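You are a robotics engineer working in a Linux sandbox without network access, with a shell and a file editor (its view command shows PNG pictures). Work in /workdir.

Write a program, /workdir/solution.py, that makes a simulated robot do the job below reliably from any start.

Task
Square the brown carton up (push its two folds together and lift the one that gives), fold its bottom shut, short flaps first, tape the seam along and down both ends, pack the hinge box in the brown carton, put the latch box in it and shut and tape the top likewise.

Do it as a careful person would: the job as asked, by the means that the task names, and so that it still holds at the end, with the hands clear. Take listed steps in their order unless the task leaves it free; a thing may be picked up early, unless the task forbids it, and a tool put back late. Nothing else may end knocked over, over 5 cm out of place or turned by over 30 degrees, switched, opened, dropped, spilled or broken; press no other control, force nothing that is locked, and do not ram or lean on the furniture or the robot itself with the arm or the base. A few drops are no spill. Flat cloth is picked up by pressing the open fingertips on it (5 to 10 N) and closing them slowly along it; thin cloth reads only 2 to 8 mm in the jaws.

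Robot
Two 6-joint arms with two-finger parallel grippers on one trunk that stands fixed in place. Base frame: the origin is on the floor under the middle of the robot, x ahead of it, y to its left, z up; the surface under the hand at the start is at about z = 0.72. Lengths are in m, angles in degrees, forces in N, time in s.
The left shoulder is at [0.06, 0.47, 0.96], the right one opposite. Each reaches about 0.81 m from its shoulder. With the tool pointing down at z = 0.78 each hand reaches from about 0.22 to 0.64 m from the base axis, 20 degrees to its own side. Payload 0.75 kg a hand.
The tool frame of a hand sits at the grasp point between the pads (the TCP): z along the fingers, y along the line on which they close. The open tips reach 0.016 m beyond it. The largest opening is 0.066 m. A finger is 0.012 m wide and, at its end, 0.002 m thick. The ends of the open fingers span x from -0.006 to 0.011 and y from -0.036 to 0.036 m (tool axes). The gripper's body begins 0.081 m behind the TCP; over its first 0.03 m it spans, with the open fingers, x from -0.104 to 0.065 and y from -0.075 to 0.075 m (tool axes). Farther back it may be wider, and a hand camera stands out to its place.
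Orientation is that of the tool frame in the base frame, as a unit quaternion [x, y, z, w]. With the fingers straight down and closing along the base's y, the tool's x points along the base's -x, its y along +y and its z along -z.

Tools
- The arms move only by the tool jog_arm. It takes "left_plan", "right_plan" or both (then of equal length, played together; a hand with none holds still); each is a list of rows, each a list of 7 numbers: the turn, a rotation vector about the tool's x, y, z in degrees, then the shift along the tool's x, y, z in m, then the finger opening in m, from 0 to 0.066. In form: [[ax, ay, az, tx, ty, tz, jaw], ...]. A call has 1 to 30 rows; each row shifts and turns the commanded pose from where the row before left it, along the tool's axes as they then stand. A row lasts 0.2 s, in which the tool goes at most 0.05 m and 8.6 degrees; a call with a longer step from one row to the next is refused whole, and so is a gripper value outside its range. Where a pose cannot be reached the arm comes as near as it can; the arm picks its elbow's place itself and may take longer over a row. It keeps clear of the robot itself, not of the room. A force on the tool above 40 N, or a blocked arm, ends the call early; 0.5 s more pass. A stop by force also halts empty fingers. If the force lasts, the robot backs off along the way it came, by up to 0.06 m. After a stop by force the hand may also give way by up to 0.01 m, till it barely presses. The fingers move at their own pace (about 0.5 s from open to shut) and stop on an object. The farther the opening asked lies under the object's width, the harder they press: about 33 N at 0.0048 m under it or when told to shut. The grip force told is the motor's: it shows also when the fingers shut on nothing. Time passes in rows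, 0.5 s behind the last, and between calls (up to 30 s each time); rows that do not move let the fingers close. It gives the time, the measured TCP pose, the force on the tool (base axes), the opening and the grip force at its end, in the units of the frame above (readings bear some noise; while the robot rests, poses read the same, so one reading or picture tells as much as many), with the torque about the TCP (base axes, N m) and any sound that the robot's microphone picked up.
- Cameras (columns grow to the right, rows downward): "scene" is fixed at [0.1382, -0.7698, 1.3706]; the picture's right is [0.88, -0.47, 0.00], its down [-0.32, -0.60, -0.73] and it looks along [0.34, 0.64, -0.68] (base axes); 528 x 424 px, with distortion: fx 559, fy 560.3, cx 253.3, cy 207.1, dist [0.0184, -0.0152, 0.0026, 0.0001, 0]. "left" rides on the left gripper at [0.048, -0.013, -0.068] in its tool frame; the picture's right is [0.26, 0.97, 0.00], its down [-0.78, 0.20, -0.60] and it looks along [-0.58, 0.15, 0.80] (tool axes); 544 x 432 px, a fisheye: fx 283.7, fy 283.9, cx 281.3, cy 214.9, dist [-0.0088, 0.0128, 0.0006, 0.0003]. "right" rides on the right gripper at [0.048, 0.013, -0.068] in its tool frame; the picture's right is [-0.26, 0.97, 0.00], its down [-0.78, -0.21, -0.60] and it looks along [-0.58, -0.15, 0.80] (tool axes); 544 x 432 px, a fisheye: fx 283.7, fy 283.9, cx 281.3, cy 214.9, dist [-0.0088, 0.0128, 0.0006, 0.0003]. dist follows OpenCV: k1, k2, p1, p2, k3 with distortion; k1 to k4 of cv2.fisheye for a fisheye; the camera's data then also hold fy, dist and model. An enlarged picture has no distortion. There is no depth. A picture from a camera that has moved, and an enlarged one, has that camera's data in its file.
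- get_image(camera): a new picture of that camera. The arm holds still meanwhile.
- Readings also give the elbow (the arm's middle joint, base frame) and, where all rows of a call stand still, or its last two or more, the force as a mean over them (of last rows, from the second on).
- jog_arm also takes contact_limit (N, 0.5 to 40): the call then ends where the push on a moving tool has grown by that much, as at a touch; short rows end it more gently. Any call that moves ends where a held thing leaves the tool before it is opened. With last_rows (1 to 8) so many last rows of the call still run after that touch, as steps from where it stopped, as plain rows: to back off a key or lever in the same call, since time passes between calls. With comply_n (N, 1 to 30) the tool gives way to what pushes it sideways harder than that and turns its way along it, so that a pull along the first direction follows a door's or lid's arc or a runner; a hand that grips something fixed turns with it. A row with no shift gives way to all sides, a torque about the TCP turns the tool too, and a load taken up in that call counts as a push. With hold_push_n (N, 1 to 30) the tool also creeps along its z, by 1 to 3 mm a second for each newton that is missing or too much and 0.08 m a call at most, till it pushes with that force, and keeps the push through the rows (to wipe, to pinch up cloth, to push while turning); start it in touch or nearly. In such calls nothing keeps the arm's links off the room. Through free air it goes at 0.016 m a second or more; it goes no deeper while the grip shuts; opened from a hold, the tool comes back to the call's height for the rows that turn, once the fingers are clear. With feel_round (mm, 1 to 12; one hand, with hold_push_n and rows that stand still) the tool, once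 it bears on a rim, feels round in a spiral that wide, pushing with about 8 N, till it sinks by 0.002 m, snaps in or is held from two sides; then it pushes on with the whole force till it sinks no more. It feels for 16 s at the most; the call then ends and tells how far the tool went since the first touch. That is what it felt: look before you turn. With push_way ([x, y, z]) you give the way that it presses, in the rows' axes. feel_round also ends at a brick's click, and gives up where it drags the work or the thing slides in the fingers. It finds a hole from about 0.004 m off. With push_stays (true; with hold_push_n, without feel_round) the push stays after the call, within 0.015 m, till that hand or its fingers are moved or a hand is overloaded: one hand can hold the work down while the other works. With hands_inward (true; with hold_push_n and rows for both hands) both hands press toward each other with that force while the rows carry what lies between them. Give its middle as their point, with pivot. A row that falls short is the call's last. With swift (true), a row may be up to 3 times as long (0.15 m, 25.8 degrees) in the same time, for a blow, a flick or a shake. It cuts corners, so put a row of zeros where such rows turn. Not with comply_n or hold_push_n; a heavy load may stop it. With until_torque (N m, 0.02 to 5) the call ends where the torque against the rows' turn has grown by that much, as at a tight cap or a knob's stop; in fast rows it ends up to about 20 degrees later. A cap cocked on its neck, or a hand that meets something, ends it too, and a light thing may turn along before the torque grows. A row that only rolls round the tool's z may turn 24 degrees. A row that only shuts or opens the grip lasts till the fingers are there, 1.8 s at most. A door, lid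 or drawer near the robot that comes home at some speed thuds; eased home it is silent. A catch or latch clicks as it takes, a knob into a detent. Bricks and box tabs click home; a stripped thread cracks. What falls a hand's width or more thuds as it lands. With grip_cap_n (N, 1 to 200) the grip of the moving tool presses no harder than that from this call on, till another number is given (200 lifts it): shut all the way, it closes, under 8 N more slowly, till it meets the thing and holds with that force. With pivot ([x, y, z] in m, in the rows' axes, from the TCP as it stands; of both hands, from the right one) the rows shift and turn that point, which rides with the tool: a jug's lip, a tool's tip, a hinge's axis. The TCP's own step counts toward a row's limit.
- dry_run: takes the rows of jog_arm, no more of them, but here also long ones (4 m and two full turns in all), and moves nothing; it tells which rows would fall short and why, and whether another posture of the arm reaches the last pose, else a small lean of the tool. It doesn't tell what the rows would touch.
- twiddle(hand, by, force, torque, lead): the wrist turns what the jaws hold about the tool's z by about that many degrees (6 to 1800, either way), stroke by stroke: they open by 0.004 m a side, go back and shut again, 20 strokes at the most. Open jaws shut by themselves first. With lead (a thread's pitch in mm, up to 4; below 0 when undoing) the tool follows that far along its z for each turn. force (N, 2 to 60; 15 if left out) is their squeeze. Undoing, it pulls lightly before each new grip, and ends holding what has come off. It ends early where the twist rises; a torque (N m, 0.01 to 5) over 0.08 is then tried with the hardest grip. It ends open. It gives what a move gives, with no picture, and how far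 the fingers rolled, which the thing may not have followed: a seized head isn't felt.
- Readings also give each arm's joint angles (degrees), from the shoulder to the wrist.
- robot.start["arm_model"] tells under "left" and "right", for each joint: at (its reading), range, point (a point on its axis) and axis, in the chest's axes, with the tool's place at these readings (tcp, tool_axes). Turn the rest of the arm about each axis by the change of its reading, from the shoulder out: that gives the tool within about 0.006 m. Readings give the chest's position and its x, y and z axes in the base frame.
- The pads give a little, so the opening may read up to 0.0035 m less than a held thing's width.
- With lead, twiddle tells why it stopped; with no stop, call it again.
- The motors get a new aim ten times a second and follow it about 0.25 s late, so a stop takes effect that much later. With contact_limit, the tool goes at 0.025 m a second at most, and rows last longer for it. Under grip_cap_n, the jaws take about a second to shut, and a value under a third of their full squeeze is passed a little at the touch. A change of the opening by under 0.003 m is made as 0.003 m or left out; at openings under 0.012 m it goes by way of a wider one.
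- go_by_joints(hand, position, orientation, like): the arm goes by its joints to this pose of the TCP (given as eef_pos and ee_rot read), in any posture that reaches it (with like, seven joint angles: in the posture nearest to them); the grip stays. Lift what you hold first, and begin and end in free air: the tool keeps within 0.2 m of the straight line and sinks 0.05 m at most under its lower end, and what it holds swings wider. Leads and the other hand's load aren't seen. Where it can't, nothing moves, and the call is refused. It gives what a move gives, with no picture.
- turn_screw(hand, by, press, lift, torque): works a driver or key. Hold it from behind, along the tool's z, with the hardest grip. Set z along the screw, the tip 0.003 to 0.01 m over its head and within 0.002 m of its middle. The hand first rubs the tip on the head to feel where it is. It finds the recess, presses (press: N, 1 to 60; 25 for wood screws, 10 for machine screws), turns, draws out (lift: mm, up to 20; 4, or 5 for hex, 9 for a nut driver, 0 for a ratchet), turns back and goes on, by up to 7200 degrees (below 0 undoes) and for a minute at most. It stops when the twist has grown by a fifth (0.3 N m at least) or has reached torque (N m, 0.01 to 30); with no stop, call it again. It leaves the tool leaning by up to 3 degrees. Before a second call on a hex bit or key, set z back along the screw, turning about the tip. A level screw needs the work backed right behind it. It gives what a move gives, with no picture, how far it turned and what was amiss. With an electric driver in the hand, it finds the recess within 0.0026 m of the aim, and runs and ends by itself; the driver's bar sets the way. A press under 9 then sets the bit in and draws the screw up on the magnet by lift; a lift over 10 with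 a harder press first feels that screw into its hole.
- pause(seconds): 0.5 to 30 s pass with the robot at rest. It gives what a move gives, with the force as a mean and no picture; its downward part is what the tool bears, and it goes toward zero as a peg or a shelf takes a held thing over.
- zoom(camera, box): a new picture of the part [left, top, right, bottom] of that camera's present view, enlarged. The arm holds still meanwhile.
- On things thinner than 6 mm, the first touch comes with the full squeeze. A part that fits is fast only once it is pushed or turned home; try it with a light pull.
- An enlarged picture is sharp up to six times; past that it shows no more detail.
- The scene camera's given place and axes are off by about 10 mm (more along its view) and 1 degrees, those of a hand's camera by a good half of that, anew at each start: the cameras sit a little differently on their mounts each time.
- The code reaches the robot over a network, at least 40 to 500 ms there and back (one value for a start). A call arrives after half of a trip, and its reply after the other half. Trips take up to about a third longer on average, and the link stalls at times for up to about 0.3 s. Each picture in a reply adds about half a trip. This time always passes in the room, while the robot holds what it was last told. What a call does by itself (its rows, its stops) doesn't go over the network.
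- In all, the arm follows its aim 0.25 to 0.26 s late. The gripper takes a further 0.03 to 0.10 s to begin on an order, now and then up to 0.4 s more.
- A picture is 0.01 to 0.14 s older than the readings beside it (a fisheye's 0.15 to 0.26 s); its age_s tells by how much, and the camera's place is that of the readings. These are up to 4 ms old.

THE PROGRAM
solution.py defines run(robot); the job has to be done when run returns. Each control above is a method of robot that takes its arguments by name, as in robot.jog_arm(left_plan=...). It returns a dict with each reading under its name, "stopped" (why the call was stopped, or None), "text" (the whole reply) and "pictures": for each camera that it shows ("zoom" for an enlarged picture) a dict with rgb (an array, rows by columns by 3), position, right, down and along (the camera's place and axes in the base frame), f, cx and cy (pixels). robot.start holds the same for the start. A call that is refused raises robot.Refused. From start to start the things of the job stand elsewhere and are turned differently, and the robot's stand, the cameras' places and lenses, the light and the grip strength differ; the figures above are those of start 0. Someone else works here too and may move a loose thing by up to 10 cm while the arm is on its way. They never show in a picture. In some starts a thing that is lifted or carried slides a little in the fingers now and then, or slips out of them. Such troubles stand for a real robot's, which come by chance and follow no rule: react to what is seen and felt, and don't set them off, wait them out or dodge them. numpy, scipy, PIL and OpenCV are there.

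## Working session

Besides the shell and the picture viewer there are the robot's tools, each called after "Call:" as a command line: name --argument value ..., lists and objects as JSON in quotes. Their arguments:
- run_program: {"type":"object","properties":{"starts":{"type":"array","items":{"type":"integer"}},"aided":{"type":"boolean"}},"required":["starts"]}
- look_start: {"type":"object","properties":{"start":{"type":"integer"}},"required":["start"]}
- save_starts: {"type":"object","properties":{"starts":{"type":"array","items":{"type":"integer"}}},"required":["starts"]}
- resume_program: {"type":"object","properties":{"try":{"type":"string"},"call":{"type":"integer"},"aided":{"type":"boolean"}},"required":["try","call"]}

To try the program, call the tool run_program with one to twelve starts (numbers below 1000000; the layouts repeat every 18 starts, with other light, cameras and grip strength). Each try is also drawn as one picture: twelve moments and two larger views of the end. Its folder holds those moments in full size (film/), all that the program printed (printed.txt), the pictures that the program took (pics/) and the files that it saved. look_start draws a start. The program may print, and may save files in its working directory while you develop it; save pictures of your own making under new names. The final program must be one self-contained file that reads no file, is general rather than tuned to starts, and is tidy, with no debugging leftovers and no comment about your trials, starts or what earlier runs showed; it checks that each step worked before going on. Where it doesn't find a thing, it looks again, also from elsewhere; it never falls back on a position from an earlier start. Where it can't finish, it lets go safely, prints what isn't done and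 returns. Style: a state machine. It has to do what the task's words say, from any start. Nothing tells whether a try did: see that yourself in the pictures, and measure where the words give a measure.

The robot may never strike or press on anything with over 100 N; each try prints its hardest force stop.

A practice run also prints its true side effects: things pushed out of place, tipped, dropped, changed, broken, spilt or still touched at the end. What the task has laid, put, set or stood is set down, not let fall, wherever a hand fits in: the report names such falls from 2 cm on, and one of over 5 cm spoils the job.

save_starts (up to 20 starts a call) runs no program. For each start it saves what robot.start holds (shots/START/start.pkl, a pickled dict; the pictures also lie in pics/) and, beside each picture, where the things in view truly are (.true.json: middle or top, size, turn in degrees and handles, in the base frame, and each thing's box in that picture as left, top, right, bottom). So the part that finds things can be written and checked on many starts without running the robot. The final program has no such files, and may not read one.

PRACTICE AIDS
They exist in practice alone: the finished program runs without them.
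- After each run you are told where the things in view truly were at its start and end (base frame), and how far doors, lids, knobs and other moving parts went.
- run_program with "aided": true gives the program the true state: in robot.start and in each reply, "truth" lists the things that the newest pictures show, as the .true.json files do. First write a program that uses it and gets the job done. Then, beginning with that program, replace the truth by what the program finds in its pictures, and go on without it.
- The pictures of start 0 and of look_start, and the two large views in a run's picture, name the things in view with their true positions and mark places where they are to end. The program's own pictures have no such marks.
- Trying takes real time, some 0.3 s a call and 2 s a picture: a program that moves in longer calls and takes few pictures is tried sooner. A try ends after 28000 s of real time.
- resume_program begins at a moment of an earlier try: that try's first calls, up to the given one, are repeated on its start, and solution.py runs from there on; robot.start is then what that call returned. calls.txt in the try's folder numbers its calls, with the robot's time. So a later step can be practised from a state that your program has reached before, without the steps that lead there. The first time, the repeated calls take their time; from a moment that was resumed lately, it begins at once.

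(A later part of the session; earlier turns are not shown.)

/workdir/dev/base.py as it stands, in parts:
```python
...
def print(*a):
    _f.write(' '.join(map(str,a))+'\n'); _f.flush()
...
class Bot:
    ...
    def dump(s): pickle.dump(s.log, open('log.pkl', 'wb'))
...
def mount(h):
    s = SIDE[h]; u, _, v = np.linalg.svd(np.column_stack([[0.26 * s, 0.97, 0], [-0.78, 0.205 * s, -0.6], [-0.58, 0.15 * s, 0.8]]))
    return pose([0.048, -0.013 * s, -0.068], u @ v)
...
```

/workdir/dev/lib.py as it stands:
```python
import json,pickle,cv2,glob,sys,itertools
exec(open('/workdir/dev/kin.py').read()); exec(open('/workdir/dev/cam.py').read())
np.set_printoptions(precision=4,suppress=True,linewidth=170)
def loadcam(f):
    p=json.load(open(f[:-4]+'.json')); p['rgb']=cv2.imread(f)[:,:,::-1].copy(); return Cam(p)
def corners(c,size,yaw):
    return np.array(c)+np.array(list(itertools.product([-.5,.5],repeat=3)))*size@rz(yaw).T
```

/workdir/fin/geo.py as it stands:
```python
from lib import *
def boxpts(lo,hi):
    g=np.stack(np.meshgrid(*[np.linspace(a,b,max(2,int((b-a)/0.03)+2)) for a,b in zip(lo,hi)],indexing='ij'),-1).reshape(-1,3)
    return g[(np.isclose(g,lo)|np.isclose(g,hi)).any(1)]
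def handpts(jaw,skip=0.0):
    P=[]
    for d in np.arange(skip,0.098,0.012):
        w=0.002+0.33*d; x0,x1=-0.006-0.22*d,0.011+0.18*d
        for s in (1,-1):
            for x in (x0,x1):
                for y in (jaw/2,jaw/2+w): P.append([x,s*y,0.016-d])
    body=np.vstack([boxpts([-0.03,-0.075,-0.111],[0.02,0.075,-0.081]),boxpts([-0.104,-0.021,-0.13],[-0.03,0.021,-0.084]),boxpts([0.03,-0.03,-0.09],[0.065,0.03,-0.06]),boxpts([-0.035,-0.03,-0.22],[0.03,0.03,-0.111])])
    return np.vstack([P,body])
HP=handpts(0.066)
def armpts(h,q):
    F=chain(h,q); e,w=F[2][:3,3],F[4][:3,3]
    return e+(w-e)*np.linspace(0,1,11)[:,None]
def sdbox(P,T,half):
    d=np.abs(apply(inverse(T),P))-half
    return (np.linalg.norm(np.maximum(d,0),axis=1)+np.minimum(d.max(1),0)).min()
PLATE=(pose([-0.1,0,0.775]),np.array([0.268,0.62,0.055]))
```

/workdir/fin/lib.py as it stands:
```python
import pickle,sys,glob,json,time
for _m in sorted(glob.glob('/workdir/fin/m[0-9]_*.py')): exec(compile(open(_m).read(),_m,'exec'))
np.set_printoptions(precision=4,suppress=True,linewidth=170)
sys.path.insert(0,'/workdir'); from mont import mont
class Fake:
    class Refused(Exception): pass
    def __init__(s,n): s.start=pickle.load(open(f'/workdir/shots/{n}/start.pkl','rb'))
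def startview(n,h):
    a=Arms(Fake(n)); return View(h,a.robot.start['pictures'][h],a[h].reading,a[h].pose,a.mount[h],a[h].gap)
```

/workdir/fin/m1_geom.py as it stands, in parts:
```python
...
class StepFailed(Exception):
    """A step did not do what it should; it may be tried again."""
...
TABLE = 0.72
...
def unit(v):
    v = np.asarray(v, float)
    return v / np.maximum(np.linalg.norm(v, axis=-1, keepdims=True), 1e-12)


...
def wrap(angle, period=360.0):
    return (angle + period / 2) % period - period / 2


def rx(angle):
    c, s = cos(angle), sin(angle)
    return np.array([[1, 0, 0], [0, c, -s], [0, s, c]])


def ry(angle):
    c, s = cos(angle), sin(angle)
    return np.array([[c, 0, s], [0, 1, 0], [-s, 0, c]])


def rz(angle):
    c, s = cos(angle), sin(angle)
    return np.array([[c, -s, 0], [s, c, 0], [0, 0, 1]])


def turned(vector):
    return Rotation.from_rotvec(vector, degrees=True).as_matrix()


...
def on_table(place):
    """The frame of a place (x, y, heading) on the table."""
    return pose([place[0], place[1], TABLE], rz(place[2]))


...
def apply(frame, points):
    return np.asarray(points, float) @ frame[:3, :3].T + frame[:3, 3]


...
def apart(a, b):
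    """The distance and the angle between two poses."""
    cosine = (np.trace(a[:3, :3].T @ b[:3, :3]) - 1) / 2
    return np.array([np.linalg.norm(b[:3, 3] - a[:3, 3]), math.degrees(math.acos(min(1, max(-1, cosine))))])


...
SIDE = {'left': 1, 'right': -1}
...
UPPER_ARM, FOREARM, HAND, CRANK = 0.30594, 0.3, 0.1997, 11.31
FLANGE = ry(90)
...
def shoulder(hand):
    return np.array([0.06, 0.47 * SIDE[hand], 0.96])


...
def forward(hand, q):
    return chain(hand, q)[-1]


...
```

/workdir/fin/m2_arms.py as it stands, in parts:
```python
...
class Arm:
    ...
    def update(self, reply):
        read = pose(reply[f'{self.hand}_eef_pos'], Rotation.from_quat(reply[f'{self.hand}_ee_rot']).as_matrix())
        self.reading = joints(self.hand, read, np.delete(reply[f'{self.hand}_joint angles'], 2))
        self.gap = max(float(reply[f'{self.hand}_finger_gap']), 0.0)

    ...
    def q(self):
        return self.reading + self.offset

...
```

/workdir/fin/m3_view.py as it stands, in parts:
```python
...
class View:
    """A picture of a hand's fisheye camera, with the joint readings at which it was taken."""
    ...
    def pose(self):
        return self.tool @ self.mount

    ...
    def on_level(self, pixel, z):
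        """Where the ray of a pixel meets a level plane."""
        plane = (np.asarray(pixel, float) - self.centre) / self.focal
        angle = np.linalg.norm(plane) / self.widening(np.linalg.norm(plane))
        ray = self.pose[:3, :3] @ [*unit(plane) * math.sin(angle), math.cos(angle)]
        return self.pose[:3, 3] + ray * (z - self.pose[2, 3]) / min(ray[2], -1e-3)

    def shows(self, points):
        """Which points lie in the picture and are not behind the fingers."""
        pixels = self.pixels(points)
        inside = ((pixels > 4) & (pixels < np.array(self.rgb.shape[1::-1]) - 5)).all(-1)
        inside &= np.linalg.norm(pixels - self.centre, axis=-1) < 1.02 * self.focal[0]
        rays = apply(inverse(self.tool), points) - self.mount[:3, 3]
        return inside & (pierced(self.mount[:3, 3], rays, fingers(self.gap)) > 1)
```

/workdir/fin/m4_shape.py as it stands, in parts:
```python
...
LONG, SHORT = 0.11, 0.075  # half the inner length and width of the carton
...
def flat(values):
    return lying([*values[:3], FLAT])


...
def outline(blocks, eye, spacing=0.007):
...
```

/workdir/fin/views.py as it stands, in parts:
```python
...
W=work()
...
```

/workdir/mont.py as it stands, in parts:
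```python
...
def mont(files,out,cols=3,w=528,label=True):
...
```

```bash
cd /workdir; cat runs/059_start3/log.txt; cd fin; cat >> lib.py <<'E'
def load(run,tag=None):
    out=[]
    for f in sorted(glob.glob(f'/workdir/runs/{run}/view_*.pkl')):
        d,t,tr=pickle.load(open(f,'rb')); v=View.__new__(View); vars(v).update(d); v.tag=t; v.truth=tr; v.name=f[-7:-4]; v.layers={}
        if tag is None or t in tag: out.append(v)
    return out
def truths(vs):
    t={}
    for v in vs: t.update(v.truth)
    return t
E
python3 - <<'E'
from lib import *
vs=load('059_start12',('wide','thing'))+load('059_start8',('thing',))[:2]
mont([v.rgb[:,:,::-1] for v in vs],'/workdir/pics/m.png',4,400)
E
```

```text
wide 42.89384126663208 54.0
left [36. 19. 74. 10. 89. 43.] [ 1.7  1.9 -0.2] [-0.3 -1.3 -2.6] [-0.2  0.1  3. ]
left [ 14.  -1. 113.  31.  67.  -7.] [-3.1  0.3  3.4] [ 0.8 -0.4  0.2] [ 2.6  0.8 -0.8]
right [-17.   3.  92.  11.  92.  13.] [-4.   0.   1.2] [ 1.  -0.2  0.2] [ 2.1 -0.2 -0.4]
right [-51.  17.  93.  35.  99.   5.] [ 4.1  3.9 -3. ] [-1.   0.2 -0.5] [ 0.1 -1.3  1.8]
left [ 0.3 -0.  -3.2] [-0.1  0.1  0.7]
left [-0.4  1.6 -0.6] [-0.5  0.   0.3]
left [-0.7  0.5 -1.5] [-0.1 -0.5 -1.1]
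left [ 0.8 -1.7 -2. ] [ 0.8  1.3 -0. ]
left [ 3.   3.2 -1.3] [-0.1 -0.7 -0.3]
left [-0.6  1.4 -0.7] [ 0.1 -0.4  1.3]
left [ 1.3 -4.7 -0.1] [ 0.1  0.8 -0.1]
right [ 0.6 -2.4 -3.1] [-0.2 -0.2  1.2]
right [-1.7 -0.7 -0.2] [-0.7 -0.6  0.6]
right [ 5.5  1.1 -1.3] [-1.2 -0.5 -0.9]
right [-2.3 -0.7  1.4] [-0.2  0.1  1.1]
right [ 1.2 -1.9 -0.8] [-0.2  0.6 -0.1]
right [-0.9  2.2 -1. ] [-0.3 -1.1 -0.2]
right [-0.6 -1.9  0.1] [ 1.3 -0.7  2.4]
end 123.02202248573303 157.4
```

View /workdir/pics/m.png

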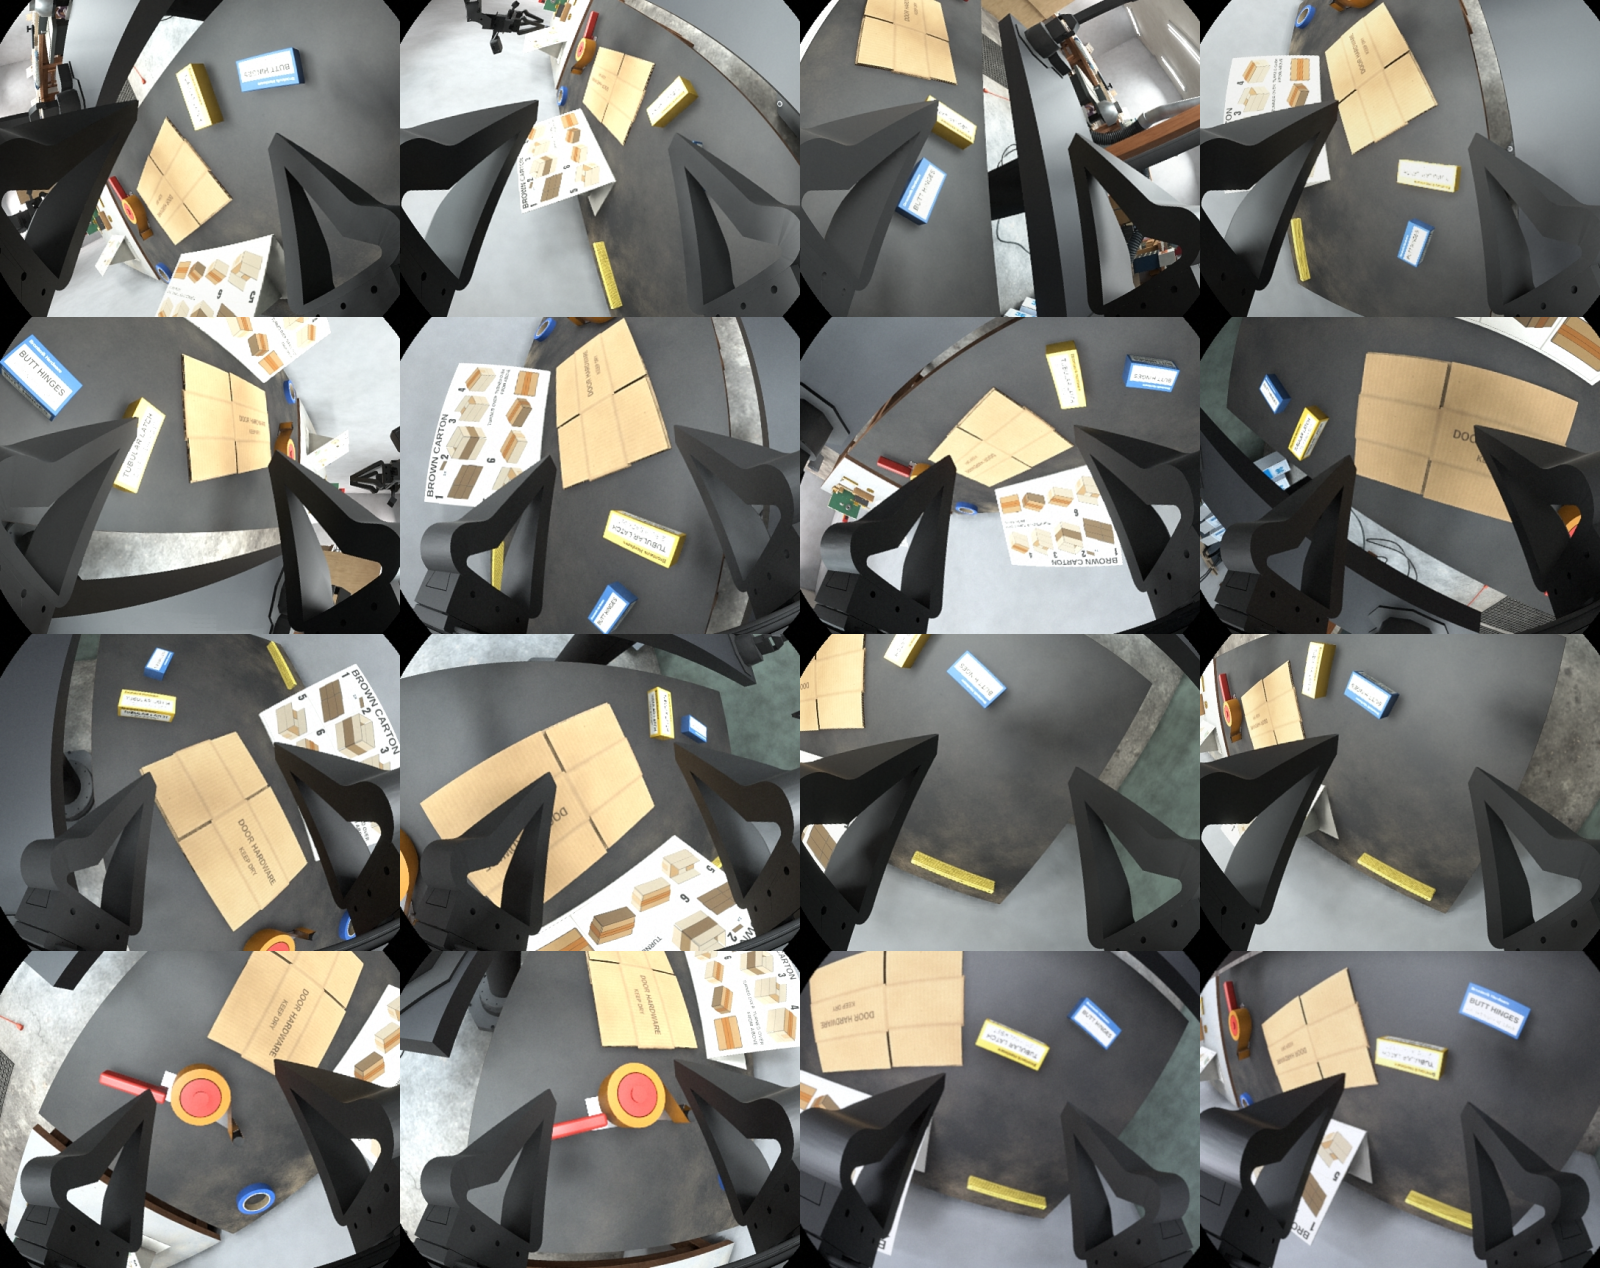

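```bash
cd /workdir/fin; python3 - <<'E'
from lib import *
vs=load('059_start17',('close',))
ims=[]
for v in (vs[0],vs[4],vs[11],vs[13]):
    ims.append(cv2.resize(v.rgb[:260,60:500,::-1],None,fx=2,fy=2,interpolation=cv2.INTER_CUBIC))
mont(ims,'/workdir/pics/m.png',2,880)
E
```

```text
(no output)
```

View /workdir/pics/m.png

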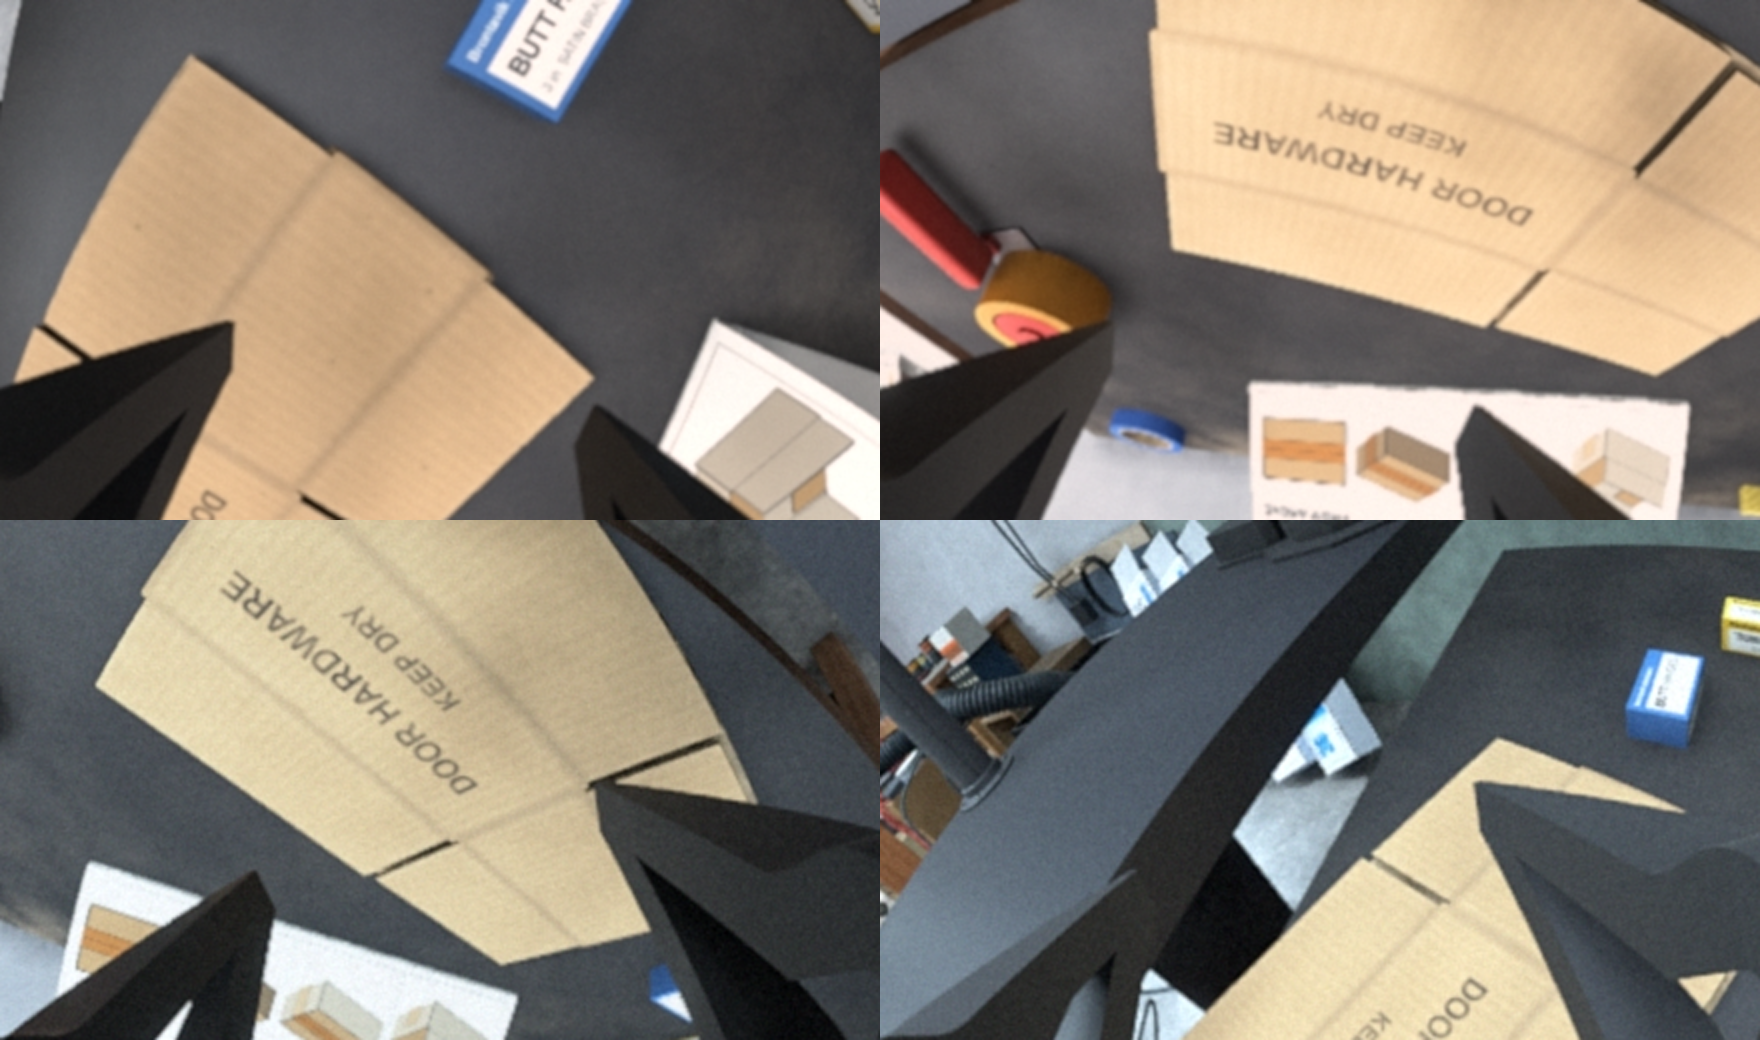

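```bash
cd /workdir/fin && cat > m5_fit.py <<'E'
# ---------------------------------------------------------------- fitting shapes to pictures

def ramp(value, low, high):
    return np.clip((value - low) / (high - low), 0, 1)


def layer(view, colour):
    """How much each pixel has of a colour, from 0 to 1. Grey things, the table above all, set the white balance."""
    if not view.layers:
        rgb = cv2.GaussianBlur(view.rgb.astype(np.float32), (0, 0), 0.7)
        grey = rgb[(rgb.min(2) > 35) & (rgb.max(2) < 220) & (rgb.min(2) > 0.72 * rgb.max(2))]
        r, g, b = np.moveaxis(rgb * (np.median(grey[:, 1:2] / grey, 0) if len(grey) else 1), 2, 0)

        def over(one, other):
            return (one - other) / (one + other + 30)

        def with_label(tint):
            label = ramp(rgb.max(2), 150, 210) * cv2.dilate(tint, np.ones((31, 31)))
            return cv2.morphologyEx(np.maximum(tint, label), cv2.MORPH_CLOSE, np.ones((5, 5)))

        yellow = ramp(over(g, b), 0.17, 0.25) * ramp(over(r, g), 0.14, 0.09)
        blue = ramp(over(b, r), 0.1, 0.22)
        view.layers = {'bright': (rgb[..., 0] + rgb[..., 1]) / 300,
                       'card': ramp(over(r, b), 0.06, 0.16),
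                       'yellow': yellow, 'yellow box': with_label(yellow), 'blue': blue, 'blue box': with_label(blue),
                       'red': ramp(over(r, g), 0.12, 0.24) * ramp(over(g, b), 0.2, 0.1),
                       'orange': ramp(over(r, b), 0.36, 0.44) * ramp(over(r, g), 0.1, 0.15)}
    return view.layers[colour]


def lookup(image, pixels, order=1):
    return map_coordinates(image, [pixels[..., 1], pixels[..., 0]], order=order, prefilter=False)


@dataclass
class Match:
    """Where the points of an outline were found in a picture, and how many were looked for."""
    edges: Outline
    pixels: np.ndarray
    normals: np.ndarray
    sought: int

    def misses(self, view, blocks):
        return ((view.pixels(self.edges.points(blocks)) - self.pixels) * self.normals).sum(1)


def match(view, blocks, colour, radius):
    """Looks across the outline, so many pixels to each side, for the place where the colour ends."""
    edges = outline(blocks, view.pose[:3, 3])
    edges = edges[view.shows(edges.points(blocks))]
    points = edges.points(blocks)
    pixels = view.pixels(points)
    normals = unit(view.pixels(points + edges.outward * 1e-3) - pixels)
    steps = np.arange(-radius - 2, radius + 2.1, 0.5)
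    profile = lookup(layer(view, colour), pixels[:, None] + normals[:, None] * steps[:, None])
    drop, steps = profile[:, :-6] - profile[:, 6:], steps[3:-3]
    best = 1 + np.argmax((drop * (1 - 0.3 * np.abs(steps) / radius))[:, 1:-1], 1)
    before, peak, after = (drop[np.arange(len(best)), best + i] for i in (-1, 0, 1))
    along = steps[best] + 0.25 * np.clip((before - after) / np.minimum(before - 2 * peak + after, -1e-6), -1, 1)
    found = peak > 0.3
    return Match(edges[found], (pixels + normals * along[:, None])[found], normals[found], len(found))


def solve(misses, values, expected, spread, tolerance):
    """One robust least-squares step; the values are drawn toward the expected ones as their spread allows."""
    now, step = misses(values), np.zeros(len(values))
    slope = np.column_stack([(misses(values + 1e-3 * nudge) - now) / 1e-3 for nudge in np.diag(spread)])
    for scale in tolerance * np.array([4, 2, 1, 1, 1]):
        weighted = slope.T / (1 + ((now + slope @ step) / scale) ** 2)
        step = -np.linalg.solve(weighted @ slope + np.eye(len(values)), weighted @ now + (values - expected) / spread)
    return values + step * spread


def agreement(view, blocks, colour, radius=2):
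    """How many points of the outline lie on an edge in the picture, and how many are in view."""
    found = match(view, blocks, colour, radius)
    return np.array([(np.abs(found.misses(view, blocks)) < radius).sum(), found.sought])


def refine(shape, values, spread, views, colour, radii):
    values = expected = np.array(values, float)
    for radius in radii:
        matches = [match(view, shape(values), colour, radius) for view in views]

        def misses(trial):
            blocks = shape(trial)
            return np.concatenate([found.misses(view, blocks) for view, found in zip(views, matches)])

        values = solve(misses, values, expected, np.array(spread), max(0.7, radius / 4))
    return values


def contrast(view, blocks, colour, margin, shifts=np.zeros((1, 3))):
    """For each shift of a shape: by how much more the colour shows just inside its outline than just outside."""
    edges = outline(blocks, view.pose[:3, 3])
    edges = edges[::max(1, len(edges.block) // 60)]
    points = edges.points(blocks) + shifts[:, None]
    inner, outer = (lookup(layer(view, colour), view.pixels(points + edges.outward * side), 0) for side in (-margin, margin))
    return (inner - outer).mean(1)


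def search(shape, values, views, colour, reach, turn, margin):
    """The best place on a grid within that reach and turn of the given one, and its score."""
    radius = max(np.linalg.norm(frame[:2, 3] - values[:2]) + max(half) for frame, half in shape(values))
    steps = np.linspace(-reach, reach, 2 * math.ceil(reach / margin / 1.3) + 1)
    shifts = np.array([(x, y, 0) for x in steps for y in steps])
    best = (-1, values)
    for by in np.linspace(-turn, turn, 2 * math.ceil(math.radians(turn) * radius / margin / 1.3) + 1):
        trial = np.array(values, float)
        trial[2] += by
        scores = np.mean([contrast(view, shape(trial), colour, margin, shifts) for view in views], 0)
        trial[:2] += shifts[scores.argmax(), :2]
        if scores.max() > best[0]:
            best = (scores.max(), trial)
    return best


def patches(view, colour, z, count=3):
    """Where the largest patches of a colour would lie at that height, if that is on the table."""
    _, _, sizes, middles = cv2.connectedComponentsWithStats((layer(view, colour) > 0.5).astype(np.uint8))
    points = [view.on_level(middles[1 + i], z) for i in np.argsort(-sizes[1:, 4]) if sizes[1 + i, 4] > 40]
    return [point[:2] for point in points if 0.1 < point[0] < 0.72 and abs(point[1]) < 0.85][:count]


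# ---------------------------------------------------------------- finding the arms' offsets

def flat_faces(values):
    """The faces of the flat carton that look up; its cut edges are too dark to count."""
    return [(frame @ pose([0, np.sign(frame[2, 1]) * half[1], 0]), (half[0], 1e-5, half[2])) for frame, half in flat(values)]


def slot_darkness(views, place):
    """The slots between the flaps lie off the middle, and so tell the flat carton's two ends apart."""
    along = np.array([(LONG - SHORT, side * y, 0.0115) for side in (1, -1) for y in np.arange(0.055, 0.115, 0.01)])
    points = apply(on_table(place), along[:, None] + np.arange(-0.008, 0.0081, 0.002)[:, None] * [1, 0, 0])
    dips = [np.ptp(lookup(layer(view, 'bright'), view.pixels(points[view.shows(points[:, 4])])), axis=1) for view in views]
    return np.concatenate(dips).sum()


def rough_flat(view, seeds, reach, turn):
    places = [search(flat_faces, seed, [view], 'card', reach, turn, 0.02) for seed in seeds]
    if not places:
        return 0, None
    return search(flat_faces, max(places, key=lambda found: found[0])[1], [view], 'card', 0.02, 6, 0.008)


def calibrate(views, mounts, known):
    """Finds the flat carton's place together with each arm's joint offsets and camera mount.

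    known holds twelve values for each hand: the offsets, and the shift and turn of its camera. Returns the place and
    the new values, and sets the views' cameras by them.
    """
    spread = np.array([0.2, 0.2, 90, 0.5] + [2, 2, 2, 3, 3, 3, 0.004, 0.004, 0.004, 0.5, 0.5, 0.5] * 2)

    def set_cameras(values):
        own = dict(zip(SIDE, values[4:].reshape(2, 12)))
        for view in views:
            view.tool = forward(view.hand, view.reading + own[view.hand][:6])
            view.mount = mounts[view.hand] @ pose(own[view.hand][6:9], turned(own[view.hand][9:]))
        return own

    rough = [rough_flat(view, [(*seed, 90) for seed in patches(view, 'card', TABLE + 0.01, 1)], 0.14, 90) for view in views]
    places = [place for score, place in rough if score > 0.35]
    if len(places) < len(views) / 2:
        raise StepFailed('the flat carton is not in view')
    place = min(places, key=lambda one: sum(math.dist(one[:2], other[:2]) + abs(wrap(one[2] - other[2], 180)) / 300
                                            for other in places))
    guesses = [place if own is None else [*own[:2], place[2] + wrap(own[2] - place[2], 180)] for _, own in rough]
    matches = [match(view, flat_faces(guess), 'bright', 10) for view, guess in zip(views, guesses)]

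    def misses(trial):
        set_cameras(trial)
        blocks = flat_faces(trial)
        return np.concatenate([found.misses(view, blocks) + trial[3] for view, found in zip(views, matches)])

    expected = np.concatenate([place, np.zeros(25)])
    values = np.concatenate([place, [0], known['left'], known['right']])
    for tolerance in (12, 6, 3):
        values = solve(misses, values, expected, spread, tolerance)
    for radius in (14, 8, 5, 3, 3, 2):
        set_cameras(values)
        if radius == 3 and slot_darkness(views, values[:3] + [0, 0, 180]) > slot_darkness(views, values[:3]):
            values[2] = expected[2] = values[2] + 180
        matches = [match(view, flat_faces(values), 'bright', radius) for view in views]
        values = solve(misses, values, expected, spread, max(0.6, radius / 4))
    own = set_cameras(values)
    LAST.update(bias=values[3], res=np.median(np.abs(misses(values))), rough=[round(r[0], 2) for r in rough])
    counts = np.array([agreement(view, flat_faces(values), 'bright') for view in views])
    LAST.update(counts=(counts[:, 0] / (counts[:, 1] + 1e-9)).round(2))
    if (counts[:, 0] < 0.45 * counts[:, 1]).sum() > 1:
        raise StepFailed('the views of the flat carton do not agree')
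    return np.array([*values[:2], wrap(values[2])]), own

LAST = {}

E
cat > t1.py <<'E'
from lib import *
def flat_true(t):
    c=t['brown carton']; return np.r_[apply(pose(c['centre'],rz(c['yaw'])),[0.075,0,0])[:2],c['yaw']+180]
from views import W
R={}
for run in sys.argv[1:]:
    out=[]
    for tags in (('wide',),('close',),('wide','close')):
        vs=load(run,tags); mounts={v.hand:v.mount for v in vs}; t0=time.time()
        try: place,own=calibrate(vs,mounts,{h:np.zeros(12) for h in SIDE})
        except StepFailed as e: print(run,tags,e,LAST); continue
        e=(place-flat_true(truths(vs)))*[1e3,1e3,1]; x=np.r_[own['left'],own['right'],0,0,0]; out.append(x)
        print(run[4:],tags[0][0]+tags[-1][0],'%.1fs'%(time.time()-t0),'err',e.round(1),'bias %.2f res %.2f'%(LAST['bias'],LAST['res']),'min rough',min(LAST['rough']),'agree',np.sort(LAST['counts'])[:3],own['left'][:6].round(1),own['right'][:6].round(1))
    if len(out)==3: print('    tip diff mm',[np.linalg.norm((W@(x-out[2])).reshape(-1,3),axis=1).max().round(1) for x in out[:2]]); pickle.dump((mounts,own),open(f'/workdir/runs/{run}/cal.pkl','wb'))
E
export OMP_NUM_THREADS=1 OPENBLAS_NUM_THREADS=1; python3 t1.py 059_start0 059_start3 059_start8 059_start10 > /tmp/a.txt 2>&1 & python3 t1.py 059_start11 059_start12 059_start13 059_start17; wait; cat /tmp/a.txt
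```

```text
start11 ww 2.7s err [-0.7  0.1 -0.2] bias 0.27 res 0.07 min rough 0.42 agree [0.76 0.8  0.81] [ 0.9  0.2  0.1 -2.7 -0.7  0.1] [-0.6 -0.1  0.3  1.3 -0.1  1.3]
start11 cc 3.7s err [-1.3  0.9 -0.3] bias 0.33 res 0.21 min rough 0.26 agree [0.77 0.78 0.79] [ 0.9  0.2  0.1 -2.8 -0.6  0.1] [-0.5 -0.2  0.4  1.3 -0.1  1.5]
start11 wc 6.3s err [-0.8  1.  -0.3] bias 0.20 res 0.11 min rough 0.26 agree [0.76 0.77 0.77] [ 0.9  0.1  0.2 -2.7 -0.7  0.1] [-0.5 -0.1  0.3  1.3 -0.1  1.4]
    tip diff mm [np.float64(1.0), np.float64(0.6)]
start12 ww 2.6s err [-5.6 -4.2 -0.3] bias -0.02 res 0.19 min rough 0.49 agree [0.97 0.99 0.99] [ 1.  -0.1  0.3 -1.6 -0.3  2.4] [-0.4 -0.1  0.5 -0.3  1.1 -0.7]
start12 cc 3.7s err [-6.1 -2.6 -0.6] bias -0.20 res 0.14 min rough 0.26 agree [0.93 0.95 0.95] [ 0.9  0.1  0.2 -1.6 -0.2  2. ] [-0.3 -0.1  0.3 -0.2  1.2 -0.4]
start12 wc 6.4s err [-6.1 -2.8 -0.5] bias -0.18 res 0.15 min rough 0.26 agree [0.93 0.94 0.94] [ 0.9  0.1  0.2 -1.6 -0.2  2.1] [-0.3 -0.2  0.4 -0.2  1.1 -0.4]
    tip diff mm [np.float64(1.1), np.float64(0.6)]
start13 ww 2.7s err [-1.9  0.1  0.1] bias 0.24 res 0.08 min rough 0.41 agree [0.86 0.87 0.93] [ 0.5  0.3 -0.2 -1.5  0.3  2.1] [ 0.5  0.2 -0.2 -1.1  0.9 -1.4]
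start13 cc 3.8s err [-1.5 -1.1  0.3] bias 0.23 res 0.21 min rough 0.27 agree [0.91 0.92 0.93] [ 0.6  0.4 -0.3 -1.6  0.3  2.3] [ 0.4  0.1 -0.  -1.1  0.8 -1.3]
start13 wc 6.3s err [-1.6 -0.5  0.2] bias 0.21 res 0.19 min rough 0.27 agree [0.88 0.88 0.91] [ 0.5  0.2 -0.2 -1.5  0.3  2.1] [ 0.4  0.1 -0.1 -1.1  0.8 -1.4]
    tip diff mm [np.float64(1.0), np.float64(0.8)]
start17 ww 2.6s err [ 7.8 -3.1 -0.3] bias 0.45 res 0.24 min rough 0.43 agree [0.77 0.81 0.84] [ 2.1  0.7 -0.9 -5.2 -2.8  2.6] [-0.8  0.2 -0.6  0.7 -0.2 -2.8]
start17 cc 3.6s err [ 5.3 -0.8 -0.4] bias 0.64 res 0.20 min rough 0.44 agree [0.77 0.81 0.83] [ 2.4  1.1 -1.1 -5.4 -2.6  2.7] [-0.5 -0.3 -0.1  0.8 -0.3 -2.6]
start17 wc 6.1s err [ 6.8 -1.6 -0.4] bias 0.50 res 0.27 min rough 0.43 agree [0.77 0.77 0.81] [ 2.3  0.8 -0.9 -5.3 -2.7  2.6] [-0.6 -0.1 -0.4  0.7 -0.3 -2.6]
    tip diff mm [np.float64(2.5), np.float64(2.0)]
start0 ww 2.7s err [0.5 1.4 0.5] bias -0.03 res 0.20 min rough 0.5 agree [0.86 0.95 0.99] [ 0.4  0.3 -0.3 -2.4  1.3 -1.4] [ 1.4 -0.5  0.8 -3.1 -1.8 -5.4]
start0 cc 3.7s err [0.3 0.8 0.4] bias -0.03 res 0.21 min rough 0.22 agree [0.87 0.9  0.92] [ 0.5  0.5 -0.6 -2.4  1.4 -1.4] [ 1.3  0.1  0.5 -3.1 -1.7 -5.5]
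start0 wc 6.3s err [-0.4  0.9  0.3] bias -0.01 res 0.23 min rough 0.22 agree [0.79 0.87 0.92] [ 0.6  0.4 -0.5 -2.4  1.4 -1.5] [ 1.3 -0.2  0.7 -3.  -1.8 -5.4]
    tip diff mm [np.float64(1.9), np.float64(1.7)]
start3 ww 2.6s err [ 0.9 -3.2  0.6] bias -0.08 res 0.14 min rough 0.43 agree [0.94 0.94 0.97] [-0.9 -0.2  0.2  2.3  0.4  1.4] [-0.8 -0.3  0.8  0.7 -0.8 -0.9]
start3 cc 3.6s err [-0.5 -0.1  0.4] bias -0.29 res 0.23 min rough 0.25 agree [0.89 0.92 0.95] [-0.9 -0.2  0.3  2.3  0.5  1.3] [-0.4  0.   0.5  0.7 -0.7 -0.4]
start3 wc 6.4s err [-0.1 -0.8  0.4] bias -0.27 res 0.24 min rough 0.25 agree [0.92 0.92 0.93] [-0.9 -0.1  0.2  2.3  0.4  1.3] [-0.5 -0.3  0.8  0.7 -0.8 -0.5]
    tip diff mm [np.float64(2.2), np.float64(2.0)]
start8 ww 2.7s err [-5.7  4.4  0.8] bias 0.09 res 0.17 min rough 0.46 agree [0.94 0.94 0.98] [ 0.9  0.3 -0.2 -3.3  2.4  2.2] [ 0.2 -0.4  1.   0.9 -0.8 -0.2]
start8 cc 4.0s err [-5.2  4.5  0.6] bias -0.00 res 0.24 min rough 0.45 agree [0.8  0.93 0.93] [ 0.8  0.2 -0.1 -3.3  2.3  2.2] [ 0.2 -0.5  1.   0.9 -0.9 -0.1]
start8 wc 6.7s err [-5.   4.8  0.6] bias -0.01 res 0.24 min rough 0.45 agree [0.79 0.92 0.93] [ 0.8  0.3 -0.2 -3.3  2.3  2.1] [ 0.2 -0.5  0.9  0.9 -0.9 -0.1]
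    tip diff mm [np.float64(0.9), np.float64(0.4)]
start10 ww 2.6s err [ 1.7 -0.8 -0.4] bias 0.05 res 0.19 min rough 0.54 agree [0.95 0.99 0.99] [ 0.   0.5 -0.3 -0.1 -0.6 -2.3] [-1.1  0.1 -0.3  2.8  0.3  1. ]
start10 cc 3.6s err [ 0.8  0.2 -0.3] bias 0.07 res 0.18 min rough 0.31 agree [0.89 0.91 0.96] [-0.   0.4 -0.1 -0.1 -0.6 -2. ] [-1.  -0.2 -0.   2.8  0.2  1.1]
start10 wc 6.0s err [ 1.1 -0.3 -0.3] bias 0.06 res 0.20 min rough 0.31 agree [0.87 0.9  0.96] [ 0.   0.3 -0.  -0.1 -0.6 -2.1] [-1.  -0.1 -0.1  2.8  0.3  1.1]
    tip diff mm [np.float64(1.2), np.float64(0.8)]
```

```bash
cd /workdir/fin && cat > t2.py <<'E'
from lib import *
def flat_true(t):
    c=t['brown carton']; return np.r_[apply(pose(c['centre'],rz(c['yaw'])),[0.075,0,0])[:2],c['yaw']+180]
def fwd(h,q,L):
    s=SIDE[h]; T=pose(shoulder(h)+L[:3],turned([L[3],L[4],0])@rz(-s*q[0]))
    for p,R in (([0,0,0],ry(q[1])),([0.06,0,0.3+L[5]],ry(q[2]-90)),([0.2+L[6],0,0],rx(-s*q[3])),([0.1,0,0],ry(q[4])),([0.1047,0,0],rx(-s*q[5])),([HAND-0.1047,0,0],FLANGE)): T=T@pose(p,R)
    return T
for run in sys.argv[1:]:
    vs=load(run,('wide','close')); mounts,own=pickle.load(open(f'/workdir/runs/{run}/cal.pkl','rb')); tr=flat_true(truths(vs))
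    def cams(x):
        for v in vs:
            o=x[4:].reshape(2,19)[0 if v.hand=='left' else 1]; v.tool=fwd(v.hand,v.reading+o[:6],o[12:]); v.mount=mounts[v.hand]@pose(o[6:9],turned(o[9:12]))
    x0=np.r_[tr,0,own['left'],np.zeros(7),own['right'],np.zeros(7)]; cams(x0); x0[:3]=refine(flat_faces,tr,[.1,.1,10],vs,'bright',(12,6,3))
    M=[match(v,flat_faces(x0),'bright',2) for v in vs]
    def misses(x):
        cams(x); B=flat_faces(x); return np.concatenate([m.misses(v,B)+x[3] for v,m in zip(vs,M)])
    for name,ex in (('none',[0]*7),('xy',[.005,.005,0,0,0,0,0]),('z',[0,0,.005,0,0,0,0]),('tilt',[0,0,0,.5,.5,0,0]),('base',[.005,.005,.005,.5,.5,0,0]),('links',[0,0,0,0,0,.003,.003]),('all',[.005,.005,.005,.5,.5,.003,.003])):
        sp=np.array([.2,.2,90,.5]+([2,2,2,3,3,3,.004,.004,.004,.5,.5,.5]+[e+1e-7 for e in ex])*2); x=x0
        for i in range(2): x=solve(misses,x,np.r_[x0[:3],np.zeros(39)],sp,0.6)
        r=misses(x); o=x[4:].reshape(2,19)[:,12:]*[1e3,1e3,1e3,1,1,1e3,1e3]
        print(run[4:],'%-5s'%name,'cost %.0f'%np.log1p((r/0.6)**2).sum(),'err',((x[:3]-tr)*[1e3,1e3,1]).round(1),o[0].round(1),o[1].round(1))
E
export OMP_NUM_THREADS=1 OPENBLAS_NUM_THREADS=1; python3 t2.py 059_start0 059_start8 > /tmp/a.txt 2>&1 & python3 t2.py 059_start12 059_start17; wait; cat /tmp/a.txt
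```

```text
start12 none  cost 794 err [-6.  -2.9 -0.5] [-0.  0. -0.  0.  0. -0.  0.] [ 0. -0.  0. -0. -0.  0. -0.]
start12 xy    cost 793 err [-5.8 -2.5 -0.5] [-0.4  0.  -0.   0.   0.  -0.   0. ] [ 0.4 -0.   0.  -0.  -0.   0.  -0. ]
start12 z     cost 647 err [-6.2 -2.9 -0.5] [-0.  -0.  -2.6  0.   0.  -0.   0. ] [ 0.   0.   2.8 -0.  -0.   0.   0. ]
start12 tilt  cost 544 err [-4.8 -2.3 -0.4] [-0.  -0.  -0.   0.1  0.1 -0.   0. ] [ 0.   0.   0.  -0.1 -0.5 -0.   0. ]
start12 base  cost 527 err [-4.5 -2.  -0.4] [-0.3 -0.3 -1.8  0.1  0.1 -0.   0. ] [ 0.4  0.2  0.1 -0.1 -0.5 -0.   0. ]
start12 links cost 745 err [-6.5 -2.9 -0.6] [-0.  -0.  -0.   0.   0.  -1.1  1. ] [ 0.   0.   0.  -0.  -0.   0.1 -0.8]
start12 all   cost 523 err [-3.8 -1.9 -0.4] [-0.3  0.3 -1.6  0.1  0.1  0.1  0.4] [ 0.4 -0.4  0.5 -0.  -0.5  0.4  0.9]
start17 none  cost 1230 err [ 6.8 -1.5 -0.4] [-0. -0. -0.  0.  0. -0.  0.] [ 0.  0. -0.  0.  0. -0.  0.]
start17 xy    cost 1226 err [ 7.3 -0.9 -0.3] [-1.  -0.5 -0.   0.   0.  -0.   0. ] [ 1.   0.4 -0.   0.   0.  -0.   0. ]
start17 z     cost 1085 err [ 6.5 -1.1 -0.4] [-0.  -0.  -2.3  0.  -0.  -0.   0. ] [ 0.   0.  -3.4  0.   0.   0.   0. ]
start17 tilt  cost 910 err [ 5.1 -1.5 -0.5] [-0.  -0.  -0.   0.2  0.1 -0.   0. ] [ 0.   0.  -0.   0.1  0.7  0.   0. ]
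start17 base  cost 862 err [ 5.9 -0.4 -0.4] [-1.  -0.9 -0.5  0.3  0.1 -0.   0. ] [ 1.1  0.9 -1.8  0.1  0.6 -0.   0. ]
start17 links cost 1004 err [ 7.9  0.1 -0.3] [-0.   0.  -0.   0.  -0.  -2.1  1.5] [ 0.  -0.  -0.   0.   0.   0.9  2.8]
start17 all   cost 808 err [ 5.5  0.1 -0.3] [-1.  -1.3 -0.7  0.2  0.1 -2.1  0.4] [ 1.1  1.3 -2.   0.1  0.5 -0.4  0.2]
start0 none  cost 842 err [-0.4  0.9  0.3] [ 0. -0. -0.  0.  0.  0.  0.] [-0.  0.  0. -0. -0.  0. -0.]
start0 xy    cost 813 err [0.2 0.8 0.3] [ 0.3 -1.1 -0.   0.   0.  -0.   0. ] [-0.2  1.   0.  -0.  -0.   0.  -0. ]
start0 z     cost 740 err [-0.4  0.8  0.4] [ 0. -0. -2. -0.  0.  0.  0.] [-0.   0.   1.4 -0.  -0.   0.  -0. ]
start0 tilt  cost 634 err [0.4 1.5 0.6] [ 0.  -0.  -0.   0.   0.3  0.   0. ] [-0.   0.  -0.  -0.1 -0.4 -0.   0. ]
start0 base  cost 551 err [1.5 1.4 0.4] [ 0.4 -1.5 -2.2 -0.   0.2  0.   0. ] [-0.3  1.3 -0.6 -0.1 -0.5 -0.  -0. ]
start0 links cost 680 err [-0.1 -1.5  0.1] [ 0.  -0.  -0.   0.   0.   1.   2.6] [-0.   0.   0.  -0.  -0.  -0.9 -1.6]
start0 all   cost 513 err [ 1.2 -0.   0.3] [ 0.4 -1.1 -1.2 -0.   0.2  0.6  1.4] [-0.2  0.9 -0.4 -0.1 -0.5 -0.8 -0.7]
start8 none  cost 1002 err [-5.   4.8  0.6] [-0. -0. -0.  0.  0. -0.  0.] [ 0.  0.  0.  0. -0.  0. -0.]
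start8 xy    cost 997 err [-4.7  4.9  0.6] [-0.2 -0.4 -0.   0.   0.  -0.   0. ] [ 0.2  0.3  0.   0.  -0.   0.  -0. ]
start8 z     cost 836 err [-5.   4.7  0.7] [-0.  -0.  -2.1 -0.   0.  -0.   0. ] [ 0.   0.   2.4 -0.  -0.   0.  -0. ]
start8 tilt  cost 734 err [-3.9  5.8  0.8] [-0.  -0.  -0.   0.1  0.2  0.   0. ] [ 0.   0.   0.   0.1 -0.5  0.   0. ]
start8 base  cost 680 err [-3.3  5.6  0.8] [-0.1 -1.  -1.6  0.   0.1 -0.   0. ] [ 0.2  0.9  0.9  0.  -0.4  0.   0. ]
start8 links cost 927 err [-5.1  4.   0.6] [-0.  -0.  -0.   0.   0.  -0.4  1.3] [ 0.   0.   0.   0.  -0.   0.1 -1.2]
start8 all   cost 678 err [-3.2  5.6  0.8] [-0.1 -0.9 -1.4  0.   0.1 -0.1  0.3] [ 0.2  0.8  0.9  0.  -0.4  0.1  0.1]
```

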